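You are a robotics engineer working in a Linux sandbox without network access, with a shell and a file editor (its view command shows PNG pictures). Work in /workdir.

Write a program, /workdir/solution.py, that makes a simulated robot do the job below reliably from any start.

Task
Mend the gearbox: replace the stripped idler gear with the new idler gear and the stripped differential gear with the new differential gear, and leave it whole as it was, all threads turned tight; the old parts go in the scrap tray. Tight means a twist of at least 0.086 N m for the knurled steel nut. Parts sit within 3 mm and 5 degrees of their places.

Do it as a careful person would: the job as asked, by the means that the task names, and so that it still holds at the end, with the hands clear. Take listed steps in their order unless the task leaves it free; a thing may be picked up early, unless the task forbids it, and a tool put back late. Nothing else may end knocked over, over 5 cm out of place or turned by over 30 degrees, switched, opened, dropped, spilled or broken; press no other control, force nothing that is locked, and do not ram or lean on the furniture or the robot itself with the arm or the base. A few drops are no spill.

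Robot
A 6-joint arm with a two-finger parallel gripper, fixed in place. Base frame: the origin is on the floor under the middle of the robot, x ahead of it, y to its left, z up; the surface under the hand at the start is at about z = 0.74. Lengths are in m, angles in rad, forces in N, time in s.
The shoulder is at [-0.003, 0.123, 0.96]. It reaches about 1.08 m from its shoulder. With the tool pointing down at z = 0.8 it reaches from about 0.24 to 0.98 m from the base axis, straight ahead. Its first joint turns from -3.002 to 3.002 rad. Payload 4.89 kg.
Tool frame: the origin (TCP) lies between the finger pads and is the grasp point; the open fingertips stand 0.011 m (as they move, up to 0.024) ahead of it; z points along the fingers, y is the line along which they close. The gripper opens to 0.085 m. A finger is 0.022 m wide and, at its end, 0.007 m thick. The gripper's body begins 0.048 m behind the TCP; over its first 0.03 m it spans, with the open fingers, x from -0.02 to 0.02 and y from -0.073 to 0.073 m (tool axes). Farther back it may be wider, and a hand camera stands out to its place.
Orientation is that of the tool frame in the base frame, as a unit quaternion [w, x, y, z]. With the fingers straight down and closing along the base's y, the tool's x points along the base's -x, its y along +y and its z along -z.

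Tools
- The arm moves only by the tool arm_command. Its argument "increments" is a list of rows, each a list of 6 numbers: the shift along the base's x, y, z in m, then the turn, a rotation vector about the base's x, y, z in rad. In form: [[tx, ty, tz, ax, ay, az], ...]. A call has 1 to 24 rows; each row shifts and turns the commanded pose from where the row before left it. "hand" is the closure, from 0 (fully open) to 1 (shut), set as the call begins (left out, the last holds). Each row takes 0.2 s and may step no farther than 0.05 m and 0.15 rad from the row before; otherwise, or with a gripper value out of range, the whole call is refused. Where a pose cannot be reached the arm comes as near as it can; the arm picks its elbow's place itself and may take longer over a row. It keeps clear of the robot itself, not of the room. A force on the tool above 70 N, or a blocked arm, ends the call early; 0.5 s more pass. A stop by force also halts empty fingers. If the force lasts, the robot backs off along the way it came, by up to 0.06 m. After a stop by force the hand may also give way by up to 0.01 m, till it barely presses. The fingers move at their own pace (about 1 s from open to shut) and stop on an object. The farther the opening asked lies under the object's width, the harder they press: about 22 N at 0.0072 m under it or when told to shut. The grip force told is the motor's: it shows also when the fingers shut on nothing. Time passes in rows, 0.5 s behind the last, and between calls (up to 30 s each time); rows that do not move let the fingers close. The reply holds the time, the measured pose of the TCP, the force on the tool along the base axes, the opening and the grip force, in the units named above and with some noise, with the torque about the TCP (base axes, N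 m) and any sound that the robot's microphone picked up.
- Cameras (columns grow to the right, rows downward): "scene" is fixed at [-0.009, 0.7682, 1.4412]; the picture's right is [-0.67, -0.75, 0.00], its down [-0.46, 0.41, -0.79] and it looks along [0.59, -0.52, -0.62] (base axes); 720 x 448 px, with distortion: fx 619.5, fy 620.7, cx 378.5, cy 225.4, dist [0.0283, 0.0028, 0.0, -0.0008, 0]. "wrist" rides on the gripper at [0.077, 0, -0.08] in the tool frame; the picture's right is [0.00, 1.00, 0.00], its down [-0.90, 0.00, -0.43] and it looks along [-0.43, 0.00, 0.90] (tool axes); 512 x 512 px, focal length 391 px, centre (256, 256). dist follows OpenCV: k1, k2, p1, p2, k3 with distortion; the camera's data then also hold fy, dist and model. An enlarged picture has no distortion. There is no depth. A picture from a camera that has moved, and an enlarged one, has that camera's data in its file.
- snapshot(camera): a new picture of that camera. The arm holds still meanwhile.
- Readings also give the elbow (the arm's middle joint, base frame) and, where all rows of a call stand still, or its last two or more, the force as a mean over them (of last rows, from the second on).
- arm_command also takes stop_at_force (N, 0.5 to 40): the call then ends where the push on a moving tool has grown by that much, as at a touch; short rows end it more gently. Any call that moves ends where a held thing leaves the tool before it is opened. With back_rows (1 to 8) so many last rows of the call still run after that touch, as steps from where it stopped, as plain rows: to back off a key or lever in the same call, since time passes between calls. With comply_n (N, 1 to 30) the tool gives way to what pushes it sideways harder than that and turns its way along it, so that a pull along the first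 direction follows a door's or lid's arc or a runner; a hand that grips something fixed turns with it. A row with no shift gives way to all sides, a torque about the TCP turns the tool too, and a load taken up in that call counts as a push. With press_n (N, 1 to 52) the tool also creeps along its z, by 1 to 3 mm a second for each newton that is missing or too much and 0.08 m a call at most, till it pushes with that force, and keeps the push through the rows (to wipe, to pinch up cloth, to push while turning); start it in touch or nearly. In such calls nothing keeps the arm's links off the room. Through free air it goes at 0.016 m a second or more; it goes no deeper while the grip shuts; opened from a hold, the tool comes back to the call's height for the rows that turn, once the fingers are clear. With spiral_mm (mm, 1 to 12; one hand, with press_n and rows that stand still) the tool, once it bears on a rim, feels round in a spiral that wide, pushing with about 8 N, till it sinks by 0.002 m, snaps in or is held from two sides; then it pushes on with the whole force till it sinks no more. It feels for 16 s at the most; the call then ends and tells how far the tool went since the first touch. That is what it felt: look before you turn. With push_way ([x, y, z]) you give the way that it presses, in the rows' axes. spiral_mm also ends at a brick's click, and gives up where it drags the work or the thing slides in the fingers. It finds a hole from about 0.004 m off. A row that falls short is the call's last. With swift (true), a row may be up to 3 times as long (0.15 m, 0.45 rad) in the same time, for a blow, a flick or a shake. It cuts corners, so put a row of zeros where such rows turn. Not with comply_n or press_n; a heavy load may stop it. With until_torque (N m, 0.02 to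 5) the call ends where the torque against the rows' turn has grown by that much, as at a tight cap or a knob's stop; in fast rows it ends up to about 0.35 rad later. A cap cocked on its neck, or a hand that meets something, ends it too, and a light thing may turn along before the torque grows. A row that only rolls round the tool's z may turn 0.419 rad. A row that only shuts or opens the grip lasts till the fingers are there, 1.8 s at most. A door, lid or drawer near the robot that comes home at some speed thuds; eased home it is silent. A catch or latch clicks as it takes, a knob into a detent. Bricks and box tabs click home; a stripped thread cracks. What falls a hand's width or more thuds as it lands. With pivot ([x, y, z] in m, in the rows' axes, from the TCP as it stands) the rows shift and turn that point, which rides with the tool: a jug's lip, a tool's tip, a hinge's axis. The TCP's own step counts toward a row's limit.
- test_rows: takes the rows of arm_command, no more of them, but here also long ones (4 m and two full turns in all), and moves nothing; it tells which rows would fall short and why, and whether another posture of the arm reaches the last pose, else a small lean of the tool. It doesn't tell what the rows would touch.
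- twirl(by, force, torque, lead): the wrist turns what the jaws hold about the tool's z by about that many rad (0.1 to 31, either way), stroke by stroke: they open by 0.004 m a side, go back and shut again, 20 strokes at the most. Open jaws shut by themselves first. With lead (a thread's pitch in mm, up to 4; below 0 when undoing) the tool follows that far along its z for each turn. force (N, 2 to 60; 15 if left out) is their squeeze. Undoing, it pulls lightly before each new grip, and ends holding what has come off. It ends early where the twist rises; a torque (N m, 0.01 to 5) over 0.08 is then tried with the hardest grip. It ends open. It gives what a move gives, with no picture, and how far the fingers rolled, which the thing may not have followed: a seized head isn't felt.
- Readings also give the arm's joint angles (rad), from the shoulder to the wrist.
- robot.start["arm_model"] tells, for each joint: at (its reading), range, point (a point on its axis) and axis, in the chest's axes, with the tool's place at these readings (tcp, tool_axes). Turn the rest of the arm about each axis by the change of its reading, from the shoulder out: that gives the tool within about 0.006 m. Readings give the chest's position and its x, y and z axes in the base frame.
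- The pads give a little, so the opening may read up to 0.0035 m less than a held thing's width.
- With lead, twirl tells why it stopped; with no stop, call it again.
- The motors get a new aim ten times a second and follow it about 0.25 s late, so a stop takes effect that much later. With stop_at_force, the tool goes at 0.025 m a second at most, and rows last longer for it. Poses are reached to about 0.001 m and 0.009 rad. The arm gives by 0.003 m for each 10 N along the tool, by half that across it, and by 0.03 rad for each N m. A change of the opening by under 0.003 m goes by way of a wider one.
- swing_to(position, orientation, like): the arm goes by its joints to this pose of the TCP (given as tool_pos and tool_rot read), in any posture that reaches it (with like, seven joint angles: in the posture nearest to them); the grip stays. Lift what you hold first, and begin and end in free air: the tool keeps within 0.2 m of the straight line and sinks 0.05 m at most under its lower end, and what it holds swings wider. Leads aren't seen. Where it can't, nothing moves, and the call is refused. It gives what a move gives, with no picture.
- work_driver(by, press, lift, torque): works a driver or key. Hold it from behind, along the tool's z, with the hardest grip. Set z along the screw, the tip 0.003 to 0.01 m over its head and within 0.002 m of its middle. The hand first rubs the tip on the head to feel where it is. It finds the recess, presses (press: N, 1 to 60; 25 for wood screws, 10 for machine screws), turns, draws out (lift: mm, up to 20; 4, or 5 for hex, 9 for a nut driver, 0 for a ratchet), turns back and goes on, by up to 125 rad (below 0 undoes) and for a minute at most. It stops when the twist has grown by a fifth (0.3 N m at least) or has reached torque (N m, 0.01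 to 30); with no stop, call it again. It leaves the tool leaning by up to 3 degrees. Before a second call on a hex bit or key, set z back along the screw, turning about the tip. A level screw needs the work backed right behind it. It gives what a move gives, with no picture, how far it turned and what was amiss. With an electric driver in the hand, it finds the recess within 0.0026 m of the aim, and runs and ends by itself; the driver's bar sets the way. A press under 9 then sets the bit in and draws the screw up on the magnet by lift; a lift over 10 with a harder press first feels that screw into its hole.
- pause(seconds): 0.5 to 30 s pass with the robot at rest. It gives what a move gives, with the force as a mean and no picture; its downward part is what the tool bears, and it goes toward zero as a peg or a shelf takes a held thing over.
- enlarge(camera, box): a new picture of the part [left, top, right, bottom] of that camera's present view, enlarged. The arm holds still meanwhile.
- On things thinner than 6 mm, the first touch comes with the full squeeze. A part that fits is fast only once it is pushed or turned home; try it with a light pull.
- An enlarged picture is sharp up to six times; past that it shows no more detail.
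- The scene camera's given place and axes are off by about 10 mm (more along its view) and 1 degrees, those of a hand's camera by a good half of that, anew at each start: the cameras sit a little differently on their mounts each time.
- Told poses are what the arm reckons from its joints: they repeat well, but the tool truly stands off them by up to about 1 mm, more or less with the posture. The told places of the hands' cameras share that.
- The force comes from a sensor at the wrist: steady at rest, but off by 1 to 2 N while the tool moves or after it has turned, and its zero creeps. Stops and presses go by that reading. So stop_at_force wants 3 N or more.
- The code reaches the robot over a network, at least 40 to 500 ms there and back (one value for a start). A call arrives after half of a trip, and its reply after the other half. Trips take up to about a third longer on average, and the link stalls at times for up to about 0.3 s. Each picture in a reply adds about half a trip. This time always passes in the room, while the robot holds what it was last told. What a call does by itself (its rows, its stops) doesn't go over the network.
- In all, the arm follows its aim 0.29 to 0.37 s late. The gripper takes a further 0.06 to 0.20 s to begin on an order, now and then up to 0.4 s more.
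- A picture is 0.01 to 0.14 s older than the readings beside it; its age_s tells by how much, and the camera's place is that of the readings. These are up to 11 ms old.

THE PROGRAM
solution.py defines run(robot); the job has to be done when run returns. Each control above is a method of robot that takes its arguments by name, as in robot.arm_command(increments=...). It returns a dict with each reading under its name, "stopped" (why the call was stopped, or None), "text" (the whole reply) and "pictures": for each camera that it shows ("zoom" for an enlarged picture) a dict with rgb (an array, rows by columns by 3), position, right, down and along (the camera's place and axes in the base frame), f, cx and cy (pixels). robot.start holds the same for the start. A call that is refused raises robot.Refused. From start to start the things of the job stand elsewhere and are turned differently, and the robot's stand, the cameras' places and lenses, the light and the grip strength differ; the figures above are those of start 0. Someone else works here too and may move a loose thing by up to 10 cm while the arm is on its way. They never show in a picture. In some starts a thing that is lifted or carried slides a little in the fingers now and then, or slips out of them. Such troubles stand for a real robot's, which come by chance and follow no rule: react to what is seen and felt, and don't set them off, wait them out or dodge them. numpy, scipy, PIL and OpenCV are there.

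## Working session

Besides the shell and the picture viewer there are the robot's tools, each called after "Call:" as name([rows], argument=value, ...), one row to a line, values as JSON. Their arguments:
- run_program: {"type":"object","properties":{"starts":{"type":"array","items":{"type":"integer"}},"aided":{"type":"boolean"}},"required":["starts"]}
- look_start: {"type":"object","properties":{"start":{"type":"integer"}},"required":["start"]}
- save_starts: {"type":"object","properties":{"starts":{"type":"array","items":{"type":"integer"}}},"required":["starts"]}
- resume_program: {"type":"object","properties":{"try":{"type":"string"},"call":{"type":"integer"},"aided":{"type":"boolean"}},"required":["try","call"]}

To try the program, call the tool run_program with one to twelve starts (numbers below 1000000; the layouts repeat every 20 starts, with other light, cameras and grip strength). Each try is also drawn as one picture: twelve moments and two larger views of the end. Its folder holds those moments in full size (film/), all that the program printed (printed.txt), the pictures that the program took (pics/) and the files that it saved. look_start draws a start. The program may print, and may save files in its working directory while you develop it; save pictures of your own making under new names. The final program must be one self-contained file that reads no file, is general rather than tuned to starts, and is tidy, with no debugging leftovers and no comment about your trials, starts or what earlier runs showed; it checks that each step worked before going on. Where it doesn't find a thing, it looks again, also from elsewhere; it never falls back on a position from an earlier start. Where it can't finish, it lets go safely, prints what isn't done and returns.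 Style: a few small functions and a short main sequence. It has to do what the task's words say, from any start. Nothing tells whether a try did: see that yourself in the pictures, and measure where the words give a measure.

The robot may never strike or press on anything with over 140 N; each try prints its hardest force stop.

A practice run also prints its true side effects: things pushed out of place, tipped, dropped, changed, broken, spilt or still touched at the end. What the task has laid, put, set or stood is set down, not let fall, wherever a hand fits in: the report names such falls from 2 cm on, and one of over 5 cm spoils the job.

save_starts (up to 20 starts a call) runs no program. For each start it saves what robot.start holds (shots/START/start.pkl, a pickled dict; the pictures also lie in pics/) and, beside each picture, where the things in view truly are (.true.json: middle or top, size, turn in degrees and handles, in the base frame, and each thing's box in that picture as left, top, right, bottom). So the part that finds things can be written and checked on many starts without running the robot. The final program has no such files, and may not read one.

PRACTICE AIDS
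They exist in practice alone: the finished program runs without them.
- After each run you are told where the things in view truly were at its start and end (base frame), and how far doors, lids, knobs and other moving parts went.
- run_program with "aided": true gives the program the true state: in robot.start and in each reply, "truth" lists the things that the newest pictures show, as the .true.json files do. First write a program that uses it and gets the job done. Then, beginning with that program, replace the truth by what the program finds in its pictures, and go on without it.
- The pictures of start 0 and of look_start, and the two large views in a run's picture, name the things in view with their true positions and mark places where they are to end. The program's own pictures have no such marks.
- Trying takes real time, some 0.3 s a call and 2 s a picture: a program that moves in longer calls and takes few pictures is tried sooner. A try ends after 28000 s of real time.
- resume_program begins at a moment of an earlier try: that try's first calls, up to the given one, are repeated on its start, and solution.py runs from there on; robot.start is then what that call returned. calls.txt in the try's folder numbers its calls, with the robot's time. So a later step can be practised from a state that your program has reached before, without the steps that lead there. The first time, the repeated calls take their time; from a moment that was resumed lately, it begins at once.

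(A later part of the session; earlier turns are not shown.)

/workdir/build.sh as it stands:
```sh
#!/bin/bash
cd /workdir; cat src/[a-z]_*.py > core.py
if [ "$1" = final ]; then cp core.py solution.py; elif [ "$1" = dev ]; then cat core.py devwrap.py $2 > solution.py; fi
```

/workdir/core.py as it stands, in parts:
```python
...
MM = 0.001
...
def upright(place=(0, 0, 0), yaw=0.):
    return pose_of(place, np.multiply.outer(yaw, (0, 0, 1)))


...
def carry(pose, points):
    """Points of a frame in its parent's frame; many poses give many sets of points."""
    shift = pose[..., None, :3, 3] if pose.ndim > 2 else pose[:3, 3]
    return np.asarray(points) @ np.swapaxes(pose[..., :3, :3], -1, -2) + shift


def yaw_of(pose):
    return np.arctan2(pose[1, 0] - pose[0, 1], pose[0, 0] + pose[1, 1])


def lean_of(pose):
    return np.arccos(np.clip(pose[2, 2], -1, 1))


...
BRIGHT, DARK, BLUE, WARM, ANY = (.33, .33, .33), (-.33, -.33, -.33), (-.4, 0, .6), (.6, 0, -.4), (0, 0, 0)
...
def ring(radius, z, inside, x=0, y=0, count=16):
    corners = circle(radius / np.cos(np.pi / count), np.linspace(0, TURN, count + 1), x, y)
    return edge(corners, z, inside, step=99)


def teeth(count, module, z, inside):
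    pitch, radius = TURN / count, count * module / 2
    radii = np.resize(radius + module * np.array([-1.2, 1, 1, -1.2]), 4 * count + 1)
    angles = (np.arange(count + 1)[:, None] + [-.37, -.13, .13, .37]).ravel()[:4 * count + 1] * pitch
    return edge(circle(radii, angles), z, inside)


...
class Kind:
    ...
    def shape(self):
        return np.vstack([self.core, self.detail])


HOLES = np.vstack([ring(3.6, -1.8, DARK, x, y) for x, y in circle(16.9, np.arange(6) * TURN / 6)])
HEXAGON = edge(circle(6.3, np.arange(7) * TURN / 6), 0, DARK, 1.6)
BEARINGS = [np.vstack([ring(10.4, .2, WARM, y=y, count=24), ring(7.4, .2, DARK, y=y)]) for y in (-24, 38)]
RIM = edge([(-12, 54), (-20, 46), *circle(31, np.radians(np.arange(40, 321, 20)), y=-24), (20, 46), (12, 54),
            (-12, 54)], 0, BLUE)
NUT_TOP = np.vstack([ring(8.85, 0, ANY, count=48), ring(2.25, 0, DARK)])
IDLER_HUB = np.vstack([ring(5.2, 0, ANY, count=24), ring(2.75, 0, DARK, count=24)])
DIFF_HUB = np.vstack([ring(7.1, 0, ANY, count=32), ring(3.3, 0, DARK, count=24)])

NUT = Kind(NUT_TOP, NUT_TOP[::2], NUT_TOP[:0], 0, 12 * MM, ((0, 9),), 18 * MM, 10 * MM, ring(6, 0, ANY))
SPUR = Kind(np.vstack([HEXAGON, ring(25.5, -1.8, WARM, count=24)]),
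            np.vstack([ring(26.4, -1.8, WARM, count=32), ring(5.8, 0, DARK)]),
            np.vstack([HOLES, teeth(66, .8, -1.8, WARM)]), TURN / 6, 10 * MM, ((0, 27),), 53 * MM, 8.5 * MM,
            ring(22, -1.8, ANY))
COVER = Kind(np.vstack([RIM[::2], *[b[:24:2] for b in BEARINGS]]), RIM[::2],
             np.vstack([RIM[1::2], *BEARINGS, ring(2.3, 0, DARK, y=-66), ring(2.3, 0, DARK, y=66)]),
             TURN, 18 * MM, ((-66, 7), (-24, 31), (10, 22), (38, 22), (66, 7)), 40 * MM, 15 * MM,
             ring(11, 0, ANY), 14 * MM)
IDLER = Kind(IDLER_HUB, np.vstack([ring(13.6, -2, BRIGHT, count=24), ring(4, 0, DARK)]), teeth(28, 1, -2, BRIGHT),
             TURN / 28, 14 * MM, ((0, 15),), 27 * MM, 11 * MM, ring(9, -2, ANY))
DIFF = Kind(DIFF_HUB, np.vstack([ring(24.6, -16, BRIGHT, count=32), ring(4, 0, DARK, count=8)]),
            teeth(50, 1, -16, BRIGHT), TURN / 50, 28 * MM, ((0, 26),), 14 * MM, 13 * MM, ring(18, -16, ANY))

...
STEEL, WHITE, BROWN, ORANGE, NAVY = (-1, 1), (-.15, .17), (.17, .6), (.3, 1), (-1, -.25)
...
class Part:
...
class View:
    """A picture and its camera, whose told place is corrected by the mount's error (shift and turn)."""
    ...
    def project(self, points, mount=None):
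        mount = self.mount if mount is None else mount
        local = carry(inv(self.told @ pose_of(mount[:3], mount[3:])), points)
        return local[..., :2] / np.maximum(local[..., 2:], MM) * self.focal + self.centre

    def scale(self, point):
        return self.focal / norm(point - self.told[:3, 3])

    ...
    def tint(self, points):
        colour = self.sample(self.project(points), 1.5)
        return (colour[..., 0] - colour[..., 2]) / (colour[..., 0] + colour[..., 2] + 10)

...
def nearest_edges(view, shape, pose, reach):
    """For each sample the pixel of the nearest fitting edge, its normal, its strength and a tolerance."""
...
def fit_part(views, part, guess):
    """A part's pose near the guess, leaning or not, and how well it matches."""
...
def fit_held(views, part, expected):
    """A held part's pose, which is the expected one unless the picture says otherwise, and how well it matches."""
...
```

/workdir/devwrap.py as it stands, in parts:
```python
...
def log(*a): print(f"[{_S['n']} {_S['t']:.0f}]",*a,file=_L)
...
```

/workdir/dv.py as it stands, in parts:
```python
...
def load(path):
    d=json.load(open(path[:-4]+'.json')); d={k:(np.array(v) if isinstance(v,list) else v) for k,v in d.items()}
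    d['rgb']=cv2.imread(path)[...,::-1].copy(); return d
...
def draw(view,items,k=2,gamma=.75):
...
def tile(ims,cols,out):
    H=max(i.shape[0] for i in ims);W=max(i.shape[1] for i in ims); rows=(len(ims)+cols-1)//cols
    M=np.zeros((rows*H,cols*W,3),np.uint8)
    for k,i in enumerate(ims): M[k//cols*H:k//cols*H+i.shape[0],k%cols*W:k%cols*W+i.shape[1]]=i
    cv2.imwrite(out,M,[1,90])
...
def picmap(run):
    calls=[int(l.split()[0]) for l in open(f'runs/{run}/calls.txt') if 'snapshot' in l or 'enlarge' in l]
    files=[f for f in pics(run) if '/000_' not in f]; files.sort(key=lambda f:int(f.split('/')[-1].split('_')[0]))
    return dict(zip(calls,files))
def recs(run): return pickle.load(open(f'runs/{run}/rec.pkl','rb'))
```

View /workdir/v/a.jpg

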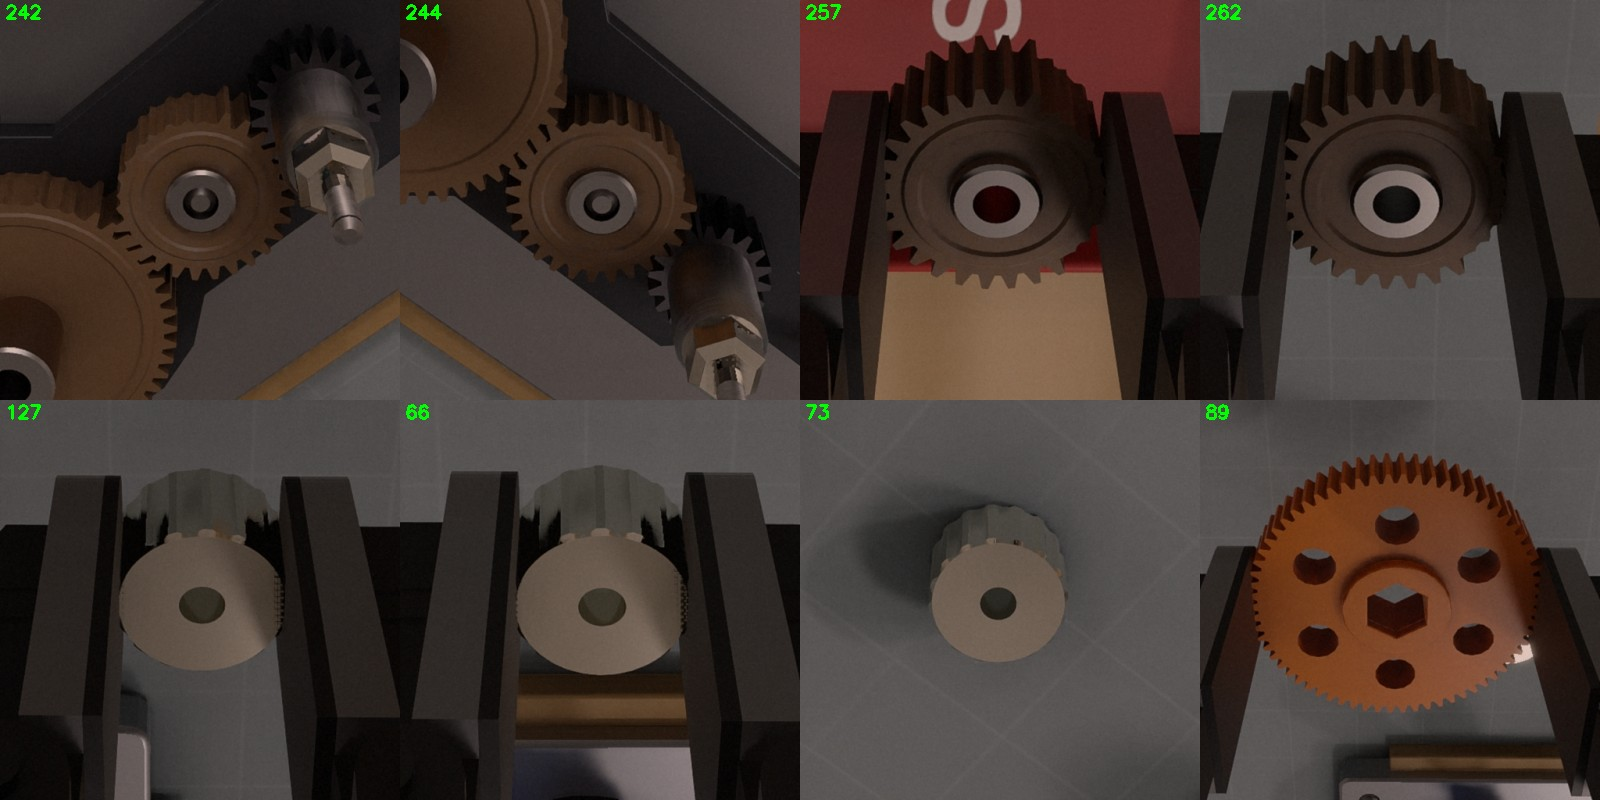

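```bash
cd /workdir && cat > t10.py <<'E'
from dv import *
run='011_start0'; M=picmap(run); R=recs(run); ims=[]
for name,pn,pc,mount,guess,pose,score,T in R:
    if 'nut' in pn and pc[0] in(66,73,127):
        for n in pc:
            v=View(load(M[n]),mount); print(name,pc,v.rgb.shape,v.focal,v.scale(pose[:3,3])*1e-3)
            im=draw(v,[(NUT.shape,pose,(0,255,0))],k=1)
            c=v.project(pose[:3,3]).astype(int); h=int(13e-3*v.scale(pose[:3,3]))
            im=im[max(0,c[1]-h-h//2):c[1]+h,c[0]-h:c[0]+h]; ims.append(cv2.resize(im,None,fx=520/im.shape[1],fy=520/im.shape[1],interpolation=cv2.INTER_CUBIC))
tile(ims,3,'v/a.jpg')
E
python3 t10.py
```

```text
fit_held [66] (512, 512, 3) 1669.5 13.525949741827596
fit_part [73, 75] (512, 512, 3) 1855.0 10.505260782412643
fit_part [73, 75] (512, 512, 3) 1890.0 10.655381507196815
fit_part [127] (512, 512, 3) 1615.6 12.714156580813766
fit_held [127] (512, 512, 3) 1615.6 12.714156580813766
```

View /workdir/v/a.jpg

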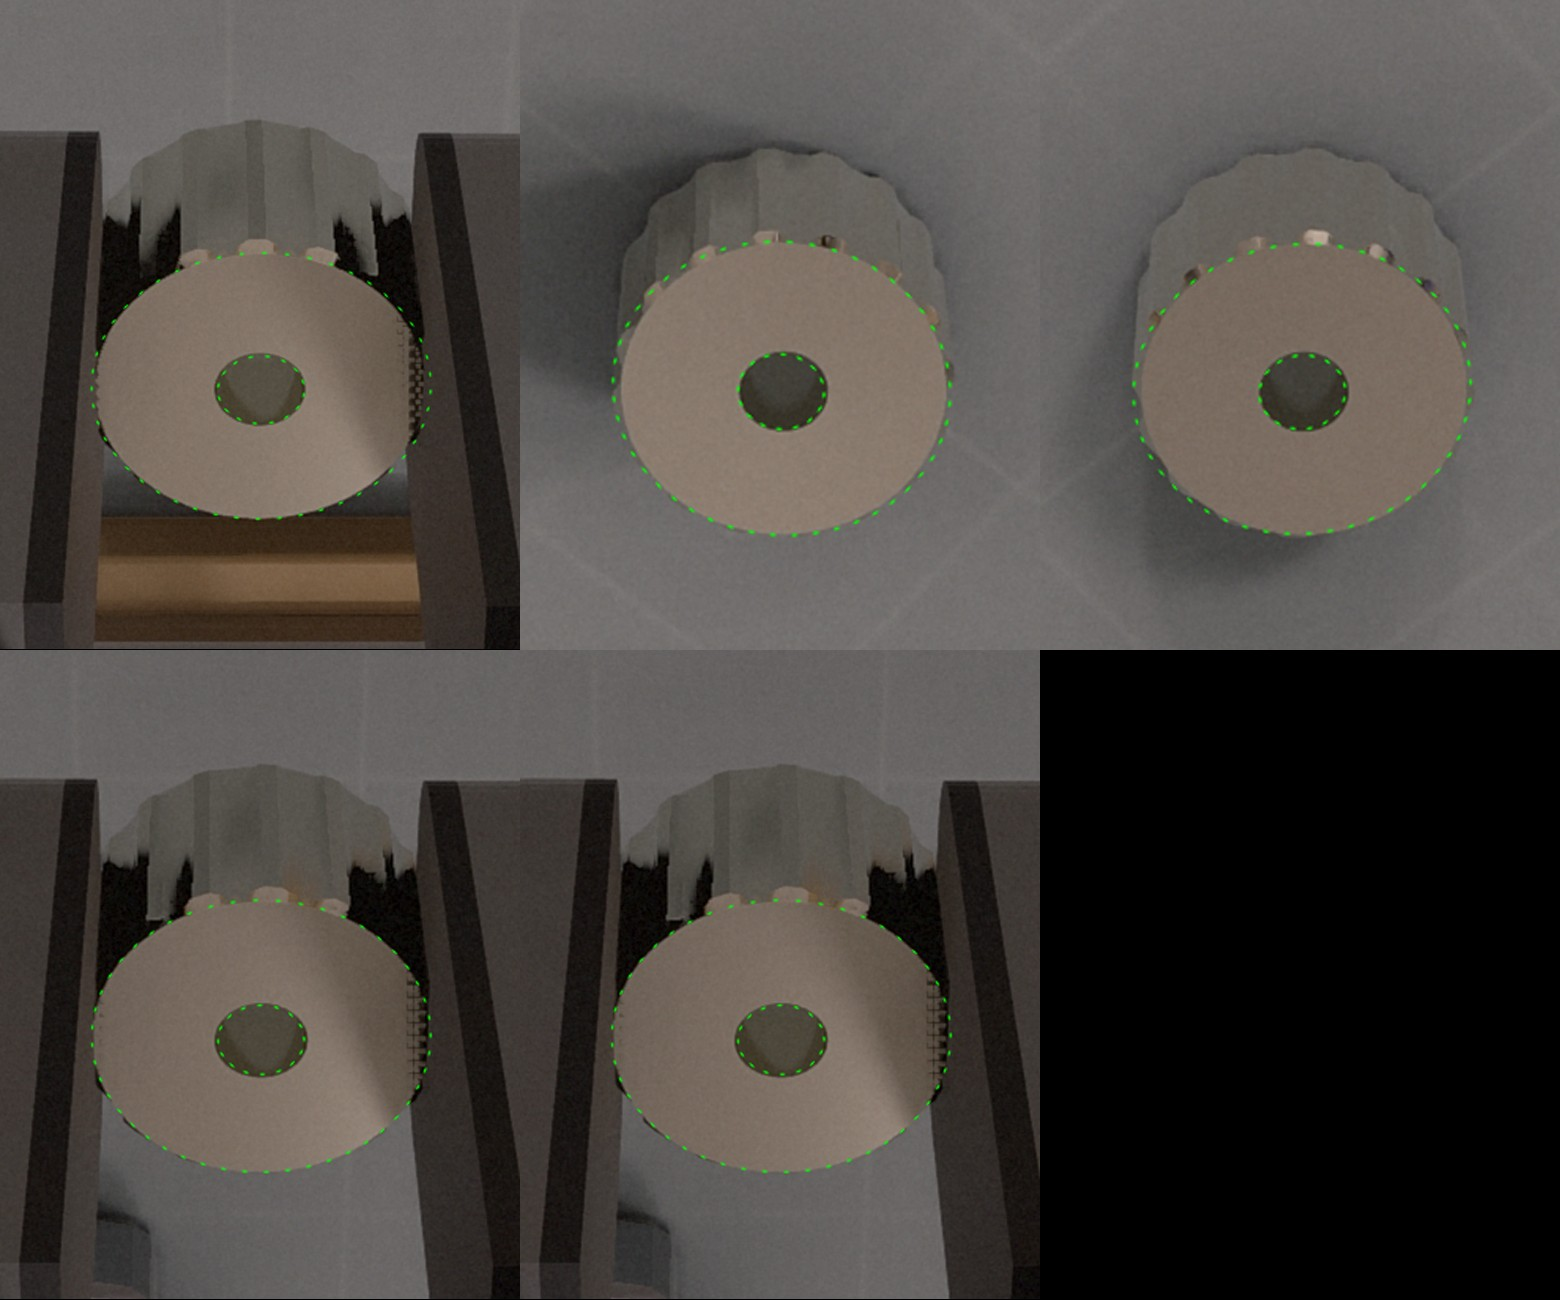

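```bash
cd /workdir && cat > meas.py <<'E'
from dv import *
def measure(views,feats,pose,spin=False,reaches=(.6,.4,.3,.25)):
    """feats: dict name->shape; per feature fit radial offset (and z offset for all but first)"""
    names=list(feats); x=np.zeros(4+2*len(names))
    def shp(x):
        out=[]
        for i,n in enumerate(names):
            s=feats[n].copy(); s[:,:3]+=s[:,3:6]*x[4+2*i]*MM; s[:,2]+=x[5+2*i]*MM; out.append(s)
        return np.vstack(out)
    def P(x): return pose@upright(x[:3]*MM,x[3]*.01)
    for r in reaches:
        E=[nearest_edges(v,shp(x),P(x),r*MM) for v in views]
        def res(x):
            o=[((v.project(carry(P(x),shp(x)[:,:3]))-e[0])*e[1]).sum(-1)*np.sqrt(e[2]) for v,e in zip(views,E)]
            return np.r_[np.concatenate(o),x[5]*100,x[7::2]*.2,x[3]*(.01 if spin else 100)]
        x=least_squares(res,x,loss='cauchy',f_scale=.7).x
    return P(x),{n:(round(x[4+2*i],2),round(x[5+2*i],2)) for i,n in enumerate(names)}
if __name__=='__main__':
  for run in sys.argv[1:]:
    M=picmap(run)
    for name,pn,pc,mount,guess,pose,score,T in recs(run):
        if len(pc)<2: continue
        views=[View(load(M[n]),mount) for n in pc]; p=upright(pose[:3,3],yaw_of(pose))
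        if lean_of(pose)>.12: continue
        if 'nut' in pn: f=dict(hole=ring(2.3,0,DARK),out=ring(8.6,0,ANY,count=48))
        elif 'idler' in pn: f=dict(hole=ring(2.75,0,DARK,count=24),hub=ring(5.2,0,ANY,count=24),teeth=teeth(28,1,-2,ANY))
        elif 'diff' in pn: f=dict(hole=ring(3.3,0,DARK,count=24),hub=ring(7.1,0,ANY,count=32),teeth=teeth(50,1,-16,ANY))
        elif 'spur' in pn: f=dict(hex=HEXAGON,holes=HOLES,teeth=teeth(66,.8,-1.8,WARM))
        else: f=dict(rim=RIM,b_out=np.vstack([b[:24] for b in BEARINGS]),b_in=np.vstack([b[24:] for b in BEARINGS]),h=np.vstack([ring(2.3, 0, DARK, y=-66), ring(2.3, 0, DARK, y=66)]))
        q,o=measure(views,f,p,'nut' not in pn)
        print(run[4:],pn,pc,(q[:3,3]*1e3).round(2),{k:tuple(map(float,v)) for k,v in o.items()})
E
python3 meas.py 011_start0 011_start3 011_start8 | sort -k2,3
```

```text
start8 cover [229, 231] [ 520.28 -594.26  766.49] {'rim': (0.14, -0.0), 'b_out': (0.01, -0.1), 'b_in': (-0.02, 0.73), 'h': (0.1, 0.36)}
start0 cover [236, 238] [495.48 518.09 767.86] {'rim': (0.05, -0.0), 'b_out': (0.02, -0.19), 'b_in': (-0.05, 0.6), 'h': (0.06, 0.21)}
start3 cover [249, 251] [ 569.31 -541.06  767.11] {'rim': (-0.01, -0.0), 'b_out': (0.03, -0.2), 'b_in': (-0.09, 0.62), 'h': (0.03, 0.24)}
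start0 cover's nut [134, 136] [494.34 174.94 761.57] {'hole': (0.01, -0.0), 'out': (-0.08, 0.09)}
start0 cover's nut [212, 215] [593.28 196.86 761.55] {'hole': (-0.01, 0.0), 'out': (-0.04, -0.01)}
start3 cover's nut [127, 129] [ 228.99 -544.48  760.63] {'hole': (0.01, -0.0), 'out': (-0.05, 0.06)}
start3 cover's nut [205, 208] [ 248.93 -644.06  760.7 ] {'hole': (0.0, 0.0), 'out': (-0.03, -0.01)}
start3 cover's nut [225, 228] [ 250.   -644.16  760.72] {'hole': (0.0, -0.0), 'out': (-0.04, 0.06)}
start8 cover's nut [127, 129] [ 178.93 -595.05  760.65] {'hole': (0.03, -0.0), 'out': (-0.04, 0.05)}
start8 cover's nut [205, 208] [ 190.14 -696.12  761.05] {'hole': (0.01, -0.0), 'out': (-0.06, 0.04)}
start0 new differential gear [36, 38] [347.21 219.76 768.86] {'hole': (-0.09, 0.0), 'hub': (-0.14, -0.56), 'teeth': (0.07, 0.07)}
start8 new differential gear [29, 31] [  27.15 -649.59  777.03] {'hole': (-0.06, 0.0), 'hub': (-0.12, -0.57), 'teeth': (0.1, 0.06)}
start0 new idler gear [23, 26] [468.41 347.39 763.72] {'hole': (0.02, -0.0), 'hub': (-0.09, 0.36), 'teeth': (0.08, 0.03)}
start3 new idler gear [23, 25] [ 297.8  -687.86  762.73] {'hole': (0.02, 0.0), 'hub': (0.3, -0.61), 'teeth': (0.1, 0.03)}
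start0 spur gear [96, 98] [573.18 138.11 759.63] {'hex': (-0.13, 0.0), 'holes': (-0.24, 0.11), 'teeth': (0.1, -0.13)}
start3 spur gear [89, 91] [ 190.17 -623.53  758.37] {'hex': (0.22, 0.0), 'holes': (0.01, -0.07), 'teeth': (0.17, -0.17)}
start8 spur gear [89, 91] [ 140.78 -674.72  758.75] {'hex': (0.26, 0.0), 'holes': (0.01, -0.1), 'teeth': (0.12, -0.15)}
start0 spur gear's nut [73, 75] [543.95 176.65 761.55] {'hole': (0.0, -0.0), 'out': (-0.05, 0.03)}
start3 spur gear's nut [66, 68] [ 227.81 -593.82  760.47] {'hole': (0.01, -0.0), 'out': (-0.03, 0.05)}
start8 spur gear's nut [66, 68] [ 180.18 -644.88  761.43] {'hole': (0.01, -0.0), 'out': (-0.08, 0.05)}
start0 stripped idler gear [242, 244] [544.2  332.91 777.74] {'hole': (0.01, 0.0), 'hub': (0.26, -0.79), 'teeth': (0.08, 0.1)}
start3 stripped idler gear [255, 257] [ 384.4  -593.54  776.3 ] {'hole': (-0.01, 0.0), 'hub': (0.29, -0.75), 'teeth': (0.12, 0.22)}
start8 stripped idler gear [235, 237] [ 335.54 -644.71  776.81] {'hole': (0.02, 0.0), 'hub': (0.26, -0.83), 'teeth': (0.08, 0.14)}
```

```bash
cd /workdir && cat > lg.sh <<'E'
#!/bin/bash
# lg.sh run from to : log lines of calls in a range
awk -v a=$2 -v b=$3 '{n=substr($1,2)+0; if(n>=a&&n<=b)print}' runs/$1/log.txt | cut -c1-${4:-200}
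E
chmod +x lg.sh; ./lg.sh 011_start3 18 34 | grep -v '  \.'; echo; ./lg.sh 011_start3 195 228; echo;  ./lg.sh 011_start8 18 32 | grep -v '  \.'
```

```text
[19 42]    T stripped differential gear [0.345, -0.594, 0.777] yaw 180.0 tilt 0
[19 42]  TRAY (57.6 210.9 0.0 y-0.0 l0.0)
[19 42] STEP locate new idler gear
[19 42] > find new idler gear
[25 52]  FIT fit_part new idler gear [23, 25] 0.74 (297.8 -687.8 762.8 y-5.9 l0.8) moved (-1.3 0.6 0.1 y-5.9 l0.8) err [-0.2, 0.1, -0.2] true yaw 63.0 tilt 0 1.0s
[25 52]  OFFSET new idler gear (94.1 -86.2 -13.9 y84.1 l0.8)
[25 52] STEP locate new differential gear
[25 52] > find new differential gear
[31 63]  FIT fit_part new differential gear [29, 31] 0.56 (49.9 -534.7 773.9 y-2.7 l15.1) moved (-10.2 -3.1 -2.8 y-2.7 l15.1) err [-0.4, 0.4, 0.4] true yaw -97.0 tilt 16 1.4s
[31 63]  OFFSET new differential gear (-59.1 -294.9 -16.8 y87.3 l15.1)
[31 63] STEP set_aside spur gear's nut
[31 63] > find_case
[33 67]  CASE 33 0.43 (369.0 -593.8 748.7 y-90.0 l0.0)
[33 67] > pick_up spur gear's nut

[195 473]   . 3 {} (435.7 -593.3 852.7 y45.6 l0.3) F [0.4, -0.1, -0.4] Tz -0.01 gap 0.018 36.5  
[196 476]   . 8 {} (260.0 -642.1 852.6 y2.9 l0.2) F [0.6, -1.2, -1.1] Tz -0.04 gap 0.018 37.0  
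[197 477]   . 3 {} (249.9 -644.8 812.3 y0.3 l0.3) F [0.7, -1.0, -0.9] Tz -0.03 gap 0.018 36.7  
[197 477] > see_grip
[198 477]    T differential gear [0.044, -0.535, 0.759] yaw -97.0 tilt 12
[198 477]    T gearbox cover [0.37, -0.594, 0.772] yaw -180.0 tilt 0
[198 477]    T knurled steel nut [0.25, -0.645, 0.791] yaw 61.0 tilt 0
[198 477]    T stripped differential gear [0.346, -0.594, 0.777] yaw -180.0 tilt 0
[198 477]    T gearbox case [0.372, -0.594, 0.782] yaw -180.0 tilt 0
[198 477]    T scrap tray [0.581, -0.654, 0.76] yaw 180.0 tilt 0
[198 477]  FIT fit_part cover's nut [198] 0.56 (253.1 -644.6 793.7 y-135.1 l0.7) moved (-2.4 2.3 -3.2 y-0.0 l0.7) err [3.2, 0.5, -3.3] true yaw 61.0 tilt 0 0.3s
[198 477]  FIT fit_held cover's nut [198] 0.49 (250.4 -644.8 797.1 y-135.1 l1.1) moved (-0.3 0.5 0.2 y0.0 l1.1) err [0.2, 0.2, 0.1] true yaw 61.0 tilt 0 0.4s
[198 477]  LOAD cover's nut (0.4 -0.0 -15.2 y-135.5 l1.3)
[199 480]   . 7 {'stop_at_force': 6} (249.4 -643.4 786.0 y0.5 l1.5) F [-0.3, 0.2, -0.5] Tz -0.02 gap 0.018 37.1  
[200 482]   . 3 {'stop_at_force': 6} (248.5 -644.1 781.0 y-0.1 l1.3) F [0.2, -0.1, -0.3] Tz 0.01 gap 0.018 36.6  
[201 484]   . 10 {'stop_at_force': 3.5} (248.4 -644.2 776.4 y-0.1 l1.3) F [0.5, 0.3, 0.3] Tz 0.0 gap 0.018 36.7 STOP stopped in row 5: the force on the tool changed by as much as was asked; the comman
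[201 484] > let_go
[202 485]   . 1 {'hand': 0.65} (248.4 -644.2 776.4 y-0.1 l1.3) F [0.4, 0.6, -0.1] Tz 0.0 gap 0.0299 0.0  
[202 485] > find cover's nut
[203 486]   . 3 {} (248.6 -644.2 849.8 y-0.1 l1.2) F [0.2, 0.0, -0.2] Tz -0.01 gap 0.0299 0.0  
[204 489]   . 8 {'hand': 0.0} (248.8 -644.2 849.6 y-49.8 l0.1) F [0.7, -1.1, -0.8] Tz -0.05 gap 0.0847 0.0  
[205 489]    T knurled steel nut [0.249, -0.644, 0.755] yaw 61.0 tilt 0
[206 490]   . 3 {'hand': 0.0} (248.8 -644.1 849.5 y-61.8 l0.2) F [0.7, -1.7, -1.1] Tz -0.05 gap 0.0847 0.2  
[207 493]   . 10 {'hand': 0.0} (248.7 -644.1 849.5 y-129.9 l0.1) F [0.8, -2.2, -2.1] Tz -0.11 gap 0.0847 0.0  
[208 493]  FIT fit_part cover's nut [205, 208] 0.51 (248.9 -644.0 760.6 y-135.4 l6.8) moved (0.1 -0.2 -0.6 y0.2 l6.6) err [0.0, 0.7, -0.4] true yaw 61.0 tilt 0 0.5s
[208 493]  OFFSET cover's nut (50.1 -186.7 -32.1 y-45.6 l6.8)
[208 493] > pick_up cover's nut
[209 495]   . 2 {'hand': 0.65} (249.1 -644.6 849.5 y-127.8 l0.5) F [1.1, -2.4, -1.8] Tz -0.11 gap 0.0299 0.0  
[210 498]   . 6 {'hand': 0.65} (248.4 -647.3 849.1 y-89.8 l6.9) F [0.6, -1.6, -1.5] Tz -0.06 gap 0.0299 0.0  
[211 501]   . 13 {'stop_at_force': 6} (248.6 -647.6 792.4 y-89.8 l6.9) F [0.7, -0.1, -0.2] Tz 0.03 gap 0.0299 0.1  
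[212 502]   . 2 {'stop_at_force': 6} (248.6 -647.5 788.4 y-89.8 l6.9) F [0.3, 0.2, -0.2] Tz 0.01 gap 0.0299 0.1  
[213 504]   . 7 {'stop_at_force': 4} (248.5 -645.3 775.1 y-90.3 l6.6) F [-0.2, -0.4, -0.4] Tz -0.01 gap 0.0299 0.1  
[214 506]   . 1 {'hand': 1.0} (248.5 -645.2 775.0 y-90.3 l6.6) F [-0.1, -0.2, -0.3] Tz -0.01 gap 0.018 36.6  
[215 508]   . 6 {'stop_at_force': 6} (248.3 -645.0 782.9 y-90.3 l6.6) F [-0.2, 0.0, -0.6] Tz -0.01 gap 0.018 36.7  
[215 508] > lay_down
[216 510]   . 2 {} (248.5 -644.8 811.6 y-90.3 l6.6) F [0.1, 0.0, -0.8] Tz -0.01 gap 0.018 36.6  
[217 513]   . 13 {} (248.6 -644.2 811.7 y-0.2 l0.6) F [-1.2, 1.2, 1.9] Tz 0.07 gap 0.018 36.6  
[217 513] > see_grip
[218 513]    T knurled steel nut [0.25, -0.644, 0.791] yaw 151.0 tilt 7
[218 513]  FIT fit_part cover's nut [218] 0.29 (252.1 -645.2 808.9 y-44.4 l30.8) moved (2.9 1.4 11.7 y0.9 l30.6) err [3.8, 1.4, 12.8] true yaw 151.0 tilt 7 0.3s
[218 513]  FIT fit_held cover's nut [218] 0.32 (249.0 -644.2 797.8 y-45.3 l1.5) moved (-0.0 -0.2 0.6 y0.0 l1.3) err [-0.8, -0.2, 0.8] true yaw 151.0 tilt 7 0.4s
[218 513]  LOAD cover's nut (0.3 -0.1 -13.9 y-45.1 l1.0)
[219 516]   . 7 {'stop_at_force': 6} (249.8 -643.7 784.6 y0.2 l1.1) F [-0.2, 0.4, -0.2] Tz 0.01 gap 0.018 36.5  
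[220 517]   . 3 {'stop_at_force': 6} (248.9 -644.3 779.7 y0.2 l1.1) F [0.5, -0.3, -0.8] Tz 0.0 gap 0.018 37.1  
[221 519]   . 10 {'stop_at_force': 3.5} (248.8 -644.4 775.9 y0.2 l1.2) F [-0.2, -0.2, 0.5] Tz 0.01 gap 0.018 37.0 STOP stopped in row 4: the force on the tool changed by as much as was asked; the comm
[221 519] > let_go
[222 520]   . 1 {'hand': 0.65} (248.8 -644.4 775.9 y0.2 l1.1) F [-0.1, -0.2, 0.0] Tz 0.0 gap 0.0299 0.0  
[222 520] > find cover's nut
[223 522]   . 3 {} (248.9 -644.5 849.8 y0.2 l1.1) F [-0.2, 0.0, 0.2] Tz -0.01 gap 0.0299 0.0  
[224 524]   . 8 {'hand': 0.0} (249.3 -644.2 849.7 y-49.7 l0.3) F [0.2, -1.0, -0.7] Tz -0.05 gap 0.0851 0.1  
[225 524]    T knurled steel nut [0.25, -0.644, 0.755] yaw 152.0 tilt 0
[226 526]   . 3 {'hand': 0.0} (249.3 -644.2 849.7 y-61.8 l0.2) F [0.7, -1.3, -1.5] Tz -0.06 gap 0.0851 0.1  
[227 529]   . 10 {'hand': 0.0} (249.2 -644.0 849.0 y-129.9 l0.4) F [1.4, -2.8, -2.1] Tz -0.1 gap 0.0851 0.0  
[228 529]  FIT fit_part cover's nut [225, 228] 0.54 (250.0 -644.3 760.7 y-44.6 l5.1) moved (0.7 0.9 -1.3 y0.3 l5.0) err [-0.0, 0.3, -0.3] true yaw 152.0 tilt 0 0.6s
[228 529]  OFFSET cover's nut (50.3 -185.6 -32.0 y45.2 l5.1)
[228 529] STEP set_aside cover
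[228 529] > find_case

[19 42]    T idler gear [0.333, -0.545, 0.752] yaw -169.0 tilt 27
[19 42]    T stripped differential gear [0.295, -0.644, 0.777] yaw 180.0 tilt 0
[19 42]  TRAY (57.9 211.7 0.0 y-0.1 l0.0)
[19 42] STEP locate new idler gear
[19 42] > find new idler gear
[25 53]  FIT fit_part new idler gear [23, 25] 0.76 (333.6 -542.0 759.0 y-5.0 l27.3) moved (1.8 -0.8 -3.7 y-5.0 l27.3) err [0.5, -0.2, 0.8] true yaw -169.0 tilt 27 1.2s
[25 53]  OFFSET new idler gear (-102.1 -1.2 -17.7 y84.9 l27.3)
[25 53] STEP locate new differential gear
[25 53] > find new differential gear
[31 65]  FIT fit_part new differential gear [29, 31] 0.74 (27.2 -649.4 777.2 y-3.0 l0.4) moved (0.3 0.4 0.5 y-3.0 l0.4) err [1.1, -0.5, 0.2] true yaw 75.0 tilt 0 1.2s
[31 65]  OFFSET new differential gear (4.6 -268.9 -13.5 y86.9 l0.4)
[31 65] STEP set_aside spur gear's nut
[31 65] > find_case
```

```bash
cd /workdir && ./lg.sh 011_start0 40 70 170;  ./lg.sh 011_start0 246 256 170
```

```text
[40 83]  CASE 40 0.45 (544.4 318.1 749.5 y-0.1 l0.0)
[40 83] > pick_up spur gear's nut
[41 88]   . 13 {'hand': 0.65} (544.1 356.0 865.0 y90.2 l0.2) F [-0.1, -0.6, -0.5] Tz 0.0 gap 0.03 0.2  
[42 90]   . 4 {'stop_at_force': 6} (544.7 355.6 849.9 y89.7 l0.3) F [-0.6, 0.6, 0.8] Tz 0.0 gap 0.03 0.0  
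[43 91]   . 2 {'stop_at_force': 6} (544.1 356.5 845.1 y89.7 l0.3) F [0.1, 0.0, -0.3] Tz 0.01 gap 0.03 0.0  
[44 94]   . 7 {'stop_at_force': 4} (544.5 355.9 831.9 y90.2 l0.3) F [0.2, -0.3, 0.0] Tz 0.01 gap 0.03 0.0  
[45 97]   . 12 {'hand': 0.7} (544.7 355.6 832.0 y-129.4 l0.5) F [5.9, 4.1, -4.9] Tz 0.07 gap 0.0252 0.1  
[46 102]   . 16 {'hand': 1.0} (544.2 356.5 832.7 y176.7 l0.4) F [-2.7, 0.6, 1.6] Tz -0.02 gap 0.0176 21.2  
[47 107]   . 16 {'hand': 0.7} (544.8 355.9 832.8 y-129.6 l0.5) F [6.4, 5.0, -5.2] Tz 0.07 gap 0.026 0.0  
[48 112]   . 16 {'hand': 1.0} (544.6 356.4 833.3 y176.6 l0.5) F [-3.0, 1.4, 3.8] Tz -0.04 gap 0.0176 22.1  
[49 117]   . 16 {'hand': 0.7} (544.9 356.2 833.3 y-129.2 l0.6) F [6.3, 4.1, -5.0] Tz 0.09 gap 0.0256 0.0  
[50 122]   . 16 {'hand': 1.0} (544.8 356.5 833.5 y177.0 l0.3) F [0.0, 1.6, 2.7] Tz -0.04 gap 0.0176 21.6  
[51 126]   . 16 {'hand': 0.7} (544.4 356.1 833.6 y-129.4 l0.4) F [6.6, 4.7, -5.1] Tz 0.06 gap 0.026 0.0  
[52 131]   . 16 {'hand': 1.0} (544.3 356.3 834.5 y176.8 l0.4) F [-3.3, 1.7, 2.7] Tz -0.04 gap 0.0181 21.8  
[53 135]   . 16 {'hand': 0.7} (544.3 355.9 834.2 y-129.4 l0.4) F [6.1, 4.7, -5.3] Tz 0.06 gap 0.0252 0.0  
[54 140]   . 16 {'hand': 1.0} (544.3 356.2 834.9 y176.7 l0.3) F [-3.8, 1.1, 1.7] Tz -0.04 gap 0.0181 22.0  
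[55 145]   . 16 {'hand': 0.7} (544.7 356.1 835.0 y-129.3 l0.4) F [6.4, 4.6, -5.0] Tz 0.05 gap 0.0252 0.0  
[56 150]   . 16 {'hand': 1.0} (544.7 356.1 835.3 y176.4 l0.4) F [-0.9, -0.5, 0.5] Tz -0.03 gap 0.0176 21.8  
[57 155]   . 16 {'hand': 0.7} (544.8 356.0 835.4 y-129.1 l0.5) F [6.1, 4.3, -5.0] Tz 0.06 gap 0.026 0.0  
[58 159]   . 16 {'hand': 1.0} (544.6 356.2 836.1 y176.8 l0.5) F [-1.9, -1.3, 3.0] Tz -0.02 gap 0.0172 22.2  
[59 164]   . 16 {'hand': 0.7} (544.9 356.1 836.2 y-129.6 l0.4) F [6.1, 4.6, -5.2] Tz 0.08 gap 0.0256 0.1  
[60 168]   . 16 {'hand': 1.0} (544.7 356.3 836.3 y176.6 l0.2) F [-1.2, -1.2, 0.5] Tz -0.02 gap 0.0176 22.0  
[61 170]   . 1 {'hand': 1.0} (544.7 356.2 836.3 y176.7 l0.3) F [-0.8, -0.8, 0.1] Tz -0.03 gap 0.0176 21.2  
[62 172]   . 6 {'stop_at_force': 6} (544.6 356.3 846.6 y176.7 l0.3) F [-0.1, 0.2, -0.5] Tz -0.01 gap 0.0176 22.0  
[62 172] > lay_down
[63 174]   . 2 {} (544.7 356.1 852.0 y176.7 l0.2) F [0.1, -0.2, -1.2] Tz 0.01 gap 0.0176 22.0  
[64 177]   . 11 {} (544.1 204.1 852.1 y103.2 l0.6) F [0.8, 1.0, -0.5] Tz 0.02 gap 0.0176 22.0  
[65 178]   . 3 {} (544.2 176.7 812.2 y90.0 l0.7) F [0.8, 1.3, -0.6] Tz 0.04 gap 0.0176 21.8  
[65 178] > see_grip
[66 178]    T knurled steel nut [0.544, 0.178, 0.792] yaw 111.0 tilt 1
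[66 178]  FIT fit_held spur gear's nut [66] 0.61 (543.7 178.0 797.2 y-86.8 l1.5) moved (-1.0 -0.2 -0.4 y0.0 l1.4) err [-0.3, -0.2, -0.8] true yaw 111.0 tilt 1 0.0s
[66 178]  LOAD spur gear's nut (1.3 0.3 -15.0 y-176.8 l1.2)
[67 182]   . 7 {'stop_at_force': 6} (544.8 177.0 786.8 y90.0 l1.0) F [0.4, -0.5, 0.0] Tz 0.0 gap 0.0176 22.2  
[68 183]   . 3 {'stop_at_force': 6} (544.2 176.3 781.0 y90.0 l1.3) F [-0.6, 0.0, -0.1] Tz 0.0 gap 0.0176 21.7  
[69 185]   . 10 {'stop_at_force': 3.5} (544.4 176.1 775.7 y90.0 l1.3) F [0.0, 0.1, -0.3] Tz -0.01 gap 0.0176 21.7 STOP stopped in row 5: the force on the tool changed by 
[69 185] > let_go
[70 187]   . 1 {'hand': 0.65} (544.4 176.1 775.7 y90.0 l1.3) F [0.0, 0.0, -0.3] Tz 0.0 gap 0.03 0.1  
[70 187] > find spur gear's nut
[246 608]  TRAY (56.8 210.9 0.0 y0.2 l0.0)
[246 608] > pick_up stripped idler gear
[247 612]   . 12 {'hand': 0.54} (537.5 353.5 849.5 y80.7 l0.2) F [0.7, 0.6, -0.2] Tz -0.01 gap 0.0389 0.1  
[248 614]   . 3 {'hand': 0.54} (543.6 333.0 849.8 y89.6 l0.3) F [0.2, 0.5, -0.7] Tz -0.01 gap 0.0389 0.1  
[249 617]   . 10 {'stop_at_force': 6} (544.4 333.1 809.1 y89.6 l0.2) F [-0.1, -0.3, 0.5] Tz 0.02 gap 0.0389 0.0  
[250 618]   . 2 {'stop_at_force': 6} (544.4 333.4 804.8 y90.0 l0.1) F [-0.3, -0.3, -0.2] Tz -0.01 gap 0.0389 0.1  
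[251 620]   . 7 {'stop_at_force': 4} (544.7 333.3 790.3 y89.8 l0.1) F [0.1, 0.0, 0.2] Tz 0.01 gap 0.0389 0.1  
[252 622]   . 1 {'hand': 1.0} (544.8 333.3 790.5 y89.8 l0.1) F [0.2, -0.1, 0.2] Tz 0.0 gap 0.0273 21.7  
[253 625]   . 10 {'stop_at_force': 6} (544.5 333.1 807.0 y89.8 l0.1) F [0.2, 0.3, -0.9] Tz -0.01 gap 0.0273 22.5  
[253 625] > lay_down
[254 627]   . 3 {} (544.3 332.9 852.6 y89.8 l0.1) F [0.1, 0.3, -0.8] Tz -0.02 gap 0.0273 21.8  
[255 629]   . 5 {} (568.0 423.3 852.4 y89.8 l0.1) F [-0.1, -0.5, -0.2] Tz -0.01 gap 0.0273 22.1  
[256 631]   . 6 {} (602.2 559.4 812.1 y89.8 l0.0) F [0.0, -0.1, -0.3] Tz 0.01 gap 0.0273 21.7  
[256 631] > see_grip
```

```bash
cd /workdir && python3 - <<'E'
p='src/b_models.py'; s=open(p).read()
s=s.replace("ring(8.85, 0, ANY, count=48), ring(2.25, 0, DARK)","ring(8.55, 0, ANY, count=48), ring(2.3, 0, DARK)")
s=s.replace("ring(5.2, 0, ANY, count=24), ring(2.75","ring(5.48, -.7, ANY, count=24), ring(2.75")
s=s.replace("ring(7.1, 0, ANY, count=32), ring(3.3, 0, DARK, count=24)","ring(6.97, -.55, ANY, count=32), ring(3.23, 0, DARK, count=24)")
s=s.replace("radius + module * np.array([-1.2, 1, 1, -1.2])","radius + module * np.array([-1.15, 1.05, 1.05, -1.15])")
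s=s.replace("[-.37, -.13, .13, .37]","[-.39, -.16, .16, .39]")
s=s.replace("ring(10.4, .2, WARM, y=y, count=24), ring(7.4, .2, DARK, y=y)","ring(10.42, 0, WARM, y=y, count=24), ring(7.35, .8, DARK, y=y)")
s=s.replace("teeth(28, 1, -2, BRIGHT)","teeth(28, 1, -2, ANY)").replace("teeth(50, 1, -16, BRIGHT)","teeth(50, 1, -16, ANY)").replace("teeth(66, .8, -1.8, WARM)","teeth(66, .8, -1.95, WARM)")
open(p,'w').write(s)
E
./build.sh; cat > t11.py <<'E'
from dv import *
import core
def mk(pn):
    k=NUT if 'nut' in pn else IDLER if 'idler' in pn else DIFF if 'diff' in pn else SPUR if 'spur' in pn else COVER
    t=STEEL if k is NUT else ORANGE if k is SPUR else NAVY if k is COVER else BROWN if 'stripped' in pn else WHITE
    return Part(pn,k,t,np.eye(4),0)
def f(p): return f"({p[0,3]*1e3:5.1f} {p[1,3]*1e3:5.1f} {p[2,3]*1e3:5.1f} y{np.degrees(yaw_of(p)):5.1f} l{np.degrees(lean_of(p)):4.1f})"
if __name__=='__main__':
  for run in sys.argv[1:]:
    M=picmap(run); done=set()
    for name,pn,pc,mount,guess,pose,score,T in recs(run):
        if pc[0] in done or len(done)>17: continue
        done.add(pc[0])
        views=[View(load(M[n]),mount) for n in pc]; part=mk(pn)
        p,s=fit_part(views,part,guess); tint=np.median([v.tint(carry(p,part.kind.face[:,:3])) for v in views])
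        o=f"{run[4:]} {pn[:18]:18} {pc[0]:4} n{len(pc)} old {score:.2f} new {s:.2f} {f(inv(guess)@p)} tint {tint:.2f}"
        if len(pc)==1:
            p,s=fit_held(views,part,guess); o+=f" held {s:.2f} {f(inv(guess)@p)}"
        print(o)
E
python3 t11.py 011_start0 011_start3 011_start8 | sort -k2,3
```

```text
start8 cover               222 n1 old 0.55 new 0.55 ( -0.4  -0.5   0.4 y  0.3 l 0.4) tint -0.76 held 0.55 ( -0.3  -0.5   0.3 y  0.4 l 0.3)
start0 cover               229 n1 old 0.57 new 0.57 ( -0.5   0.5  -0.6 y  0.3 l 0.8) tint -0.66 held 0.56 ( -0.5   0.5  -0.4 y  0.3 l 0.2)
start8 cover               229 n2 old 0.73 new 0.73 (  0.2   0.2  -0.8 y -0.0 l 0.7) tint -0.76
start0 cover               236 n2 old 0.74 new 0.74 (  0.1  -0.1   0.8 y -0.2 l 0.5) tint -0.70
start3 cover               242 n1 old 0.56 new 0.56 (  0.7  -0.2   0.1 y  0.1 l 0.8) tint -0.65 held 0.56 (  0.7  -0.2   0.1 y  0.1 l 0.5)
start3 cover               249 n2 old 0.74 new 0.74 ( -0.9  -0.3   0.1 y -0.2 l 0.5) tint -0.68
start0 cover's nut         127 n1 old 0.60 new 0.61 ( -0.9  -0.5  -0.3 y -0.0 l 0.6) tint 0.14 held 0.61 ( -0.5  -0.5   0.1 y -0.0 l 0.3)
start0 cover's nut         134 n2 old 0.51 new 0.56 (  3.4  -0.6   4.0 y  0.0 l 1.0) tint 0.14
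start0 cover's nut         205 n1 old 0.55 new 0.57 ( -0.4  -0.1   0.1 y -0.0 l 0.5) tint 0.15 held 0.57 ( -0.3  -0.2   0.3 y -0.0 l 0.3)
start0 cover's nut         212 n2 old 0.56 new 0.63 (  0.4  -0.9   0.4 y -0.0 l 1.0) tint 0.14
start3 cover's nut         120 n1 old 0.61 new 0.65 ( -0.2  -0.3  -0.2 y -0.0 l 0.6) tint 0.10 held 0.65 ( -0.0  -0.3  -0.0 y  0.0 l 0.3)
start3 cover's nut         127 n2 old 0.44 new 0.53 (  0.6  -0.6   0.8 y  0.0 l 0.4) tint 0.11
start3 cover's nut         198 n1 old 0.56 new 0.58 ( -0.5   0.6  -0.0 y  0.0 l 0.8) tint 0.11 held 0.56 ( -0.2   0.3   0.5 y  0.0 l 0.2)
start3 cover's nut         205 n2 old 0.51 new 0.56 (  0.1  -0.2  -0.4 y -0.0 l 1.4) tint 0.10
start3 cover's nut         218 n1 old 0.29 new 0.26 (  3.6   1.7  11.2 y  0.4 l28.0) tint 0.02 held 0.18 (  0.1  -0.2  -0.3 y  0.0 l 0.5)
start3 cover's nut         225 n2 old 0.54 new 0.61 (  0.7   1.0  -1.2 y  0.0 l 0.1) tint 0.10
start8 cover's nut         120 n1 old 0.50 new 0.55 (  0.3   0.1   0.5 y  0.0 l 0.7) tint 0.04 held 0.55 (  0.2   0.2   0.3 y -0.0 l 0.3)
start8 cover's nut         127 n2 old 0.46 new 0.54 (  1.1   0.3   0.5 y  0.0 l 0.4) tint 0.04
start8 cover's nut         198 n1 old 0.52 new 0.62 ( -1.0   2.0  -2.3 y  0.0 l 2.1) tint 0.05 held 0.61 (  0.2   0.7   0.1 y  0.0 l 0.2)
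start8 cover's nut         205 n2 old 0.53 new 0.59 (  0.6  -0.0   0.9 y  0.0 l 0.4) tint 0.03
start0 new differential g   36 n2 old 0.75 new 0.76 (  3.2   2.5  -8.6 y  0.7 l 0.1) tint 0.10
start3 new differential g   29 n2 old 0.56 new 0.57 (-10.2  -3.1  -2.8 y -2.6 l15.5) tint 0.06
start8 new differential g   29 n2 old 0.74 new 0.75 (  0.3   0.3   0.4 y -3.0 l 0.2) tint -0.02
start0 new idler gear       23 n2 old 0.69 new 0.71 (  1.1   0.1   0.3 y -4.3 l 0.2) tint 0.10
start3 new idler gear       23 n2 old 0.74 new 0.76 ( -1.3   0.5   0.1 y -5.8 l 0.3) tint 0.06
start8 new idler gear       23 n2 old 0.76 new 0.77 (  1.8  -0.9  -3.8 y -4.9 l27.6) tint -0.02
start0 spur gear            89 n1 old 0.51 new 0.40 (  0.2  -0.9   1.7 y -1.9 l 1.8) tint 0.55 held 0.52 (  0.3   0.1   0.4 y -1.9 l 1.2)
start0 spur gear            96 n2 old 0.67 new 0.67 ( -0.4   0.1  -0.1 y -0.0 l 0.3) tint 0.74
start3 spur gear            82 n1 old 0.52 new 0.53 (  0.3  -0.3   0.6 y -2.1 l 2.2) tint 0.55 held 0.53 (  0.3  -0.3   0.6 y -2.1 l 2.2)
start3 spur gear            89 n2 old 0.42 new 0.45 ( -0.2   0.5  -1.2 y-27.3 l 0.2) tint 0.71
start8 spur gear            82 n1 old 0.50 new 0.51 ( -0.2  -0.7   0.3 y -1.8 l 2.1) tint 0.55 held 0.51 ( -0.2  -0.7   0.2 y -1.8 l 2.0)
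start8 spur gear            89 n2 old 0.44 new 0.45 (  0.2   0.6  -0.4 y-27.4 l 0.3) tint 0.69
start0 spur gear's nut      66 n1 old 0.61 new 0.66 ( -0.2  -0.1   0.6 y -0.0 l 0.6) tint 0.15 held 0.66 ( -0.1  -0.1   0.7 y  0.0 l 0.4)
start0 spur gear's nut      73 n2 old 0.55 new 0.62 (  1.1  -0.2   0.8 y  0.0 l 0.4) tint 0.14
start3 spur gear's nut      59 n1 old 0.66 new 0.37 ( -9.0   0.7  -9.1 y  0.0 l 1.2) tint 0.10 held 0.70 ( -0.3   0.3   0.4 y -0.0 l 0.3)
start3 spur gear's nut      66 n2 old 0.52 new 0.59 (  0.7  -0.7   0.1 y  0.0 l 0.5) tint 0.10
start8 spur gear's nut      59 n1 old 0.56 new 0.64 ( -0.3   0.1   0.6 y  0.0 l 0.2) tint 0.04 held 0.64 ( -0.2   0.1   0.7 y  0.0 l 0.1)
start8 spur gear's nut      66 n2 old 0.53 new 0.60 ( -0.1   0.6   0.7 y  0.0 l 0.4) tint 0.03
start0 stripped idler gea  242 n2 old 0.39 new 0.52 ( -0.3  -0.3   0.3 y -4.7 l 0.4) tint 0.32
start0 stripped idler gea  257 n1 old 0.27 new 0.52 (  0.2   0.1  -0.4 y -4.7 l 0.2) tint 0.24 held 0.52 (  0.2   0.1  -0.4 y -4.7 l 0.2)
start0 stripped idler gea  262 n1 old 0.21 new 0.52 ( -0.3   0.4  -0.2 y -4.7 l 0.4) tint 0.21 held 0.52 ( -0.3   0.4  -0.2 y -4.7 l 0.4)
start0 stripped idler gea  265 n1 old 0.20 new 0.51 ( -0.1   0.4  -0.3 y -4.8 l 0.2) tint 0.21 held 0.51 ( -0.1   0.4  -0.3 y -4.8 l 0.2)
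start0 stripped idler gea  268 n1 old 0.22 new 0.33 ( -0.0   7.4  -8.3 y -6.4 l 1.1) tint 0.20 held 0.23 (  0.2   0.3  -0.2 y  1.6 l 0.3)
start0 stripped idler gea  271 n1 old 0.21 new 0.52 (  0.0   0.1  -0.2 y -4.7 l 0.4) tint 0.21 held 0.52 (  0.0   0.1  -0.2 y -4.7 l 0.4)
start3 stripped idler gea  255 n2 old 0.38 new 0.51 (  0.2  -0.1  -0.4 y -4.7 l 0.6) tint 0.26
start3 stripped idler gea  270 n1 old 0.26 new 0.53 ( -0.1  -0.3   0.4 y -4.6 l 0.1) tint 0.18 held 0.53 ( -0.1  -0.3   0.4 y -4.6 l 0.1)
start3 stripped idler gea  275 n1 old 0.00 new 0.00 ( -0.1   6.5  -7.3 y -6.3 l 1.3) tint 0.15 held 0.23 (  0.3   0.2  -0.5 y  1.6 l 0.4)
start3 stripped idler gea  278 n1 old 0.00 new 0.00 (  0.2   6.1  -7.1 y -6.6 l 1.1) tint 0.15 held 0.51 (  0.5  -0.6   0.1 y -4.5 l 0.2)
start8 stripped idler gea  235 n2 old 0.40 new 0.53 (  0.3   0.1   0.1 y -4.6 l 0.5) tint 0.19
start8 stripped idler gea  250 n1 old 0.00 new 0.00 ( -0.4  -0.4   0.5 y -0.3 l 0.1) tint 0.11 held 0.53 ( -0.4  -0.4   0.4 y -0.2 l 0.1)
start8 stripped idler gea  255 n1 old 0.00 new 0.00 ( -0.4   0.5   0.5 y -0.3 l 0.3) tint 0.10 held 0.50 ( -0.4   0.4   0.6 y -0.3 l 0.3)
start8 stripped idler gea  258 n1 old 0.00 new 0.00 ( -0.7  -0.6   0.2 y -0.2 l 0.1) tint 0.09 held 0.51 ( -0.7  -0.4   0.1 y -0.3 l 0.1)
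start8 stripped idler gea  261 n1 old 0.00 new 0.00 ( -1.2   0.1   0.6 y -0.2 l 0.1) tint 0.09 held 0.04 (  0.1   0.2  -0.2 y -1.3 l 0.6)
start8 stripped idler gea  264 n1 old 0.00 new 0.00 ( -0.8  -0.2   0.7 y -0.3 l 0.1) tint 0.09 held 0.49 ( -0.8  -0.1   0.5 y -0.3 l 0.0)
```

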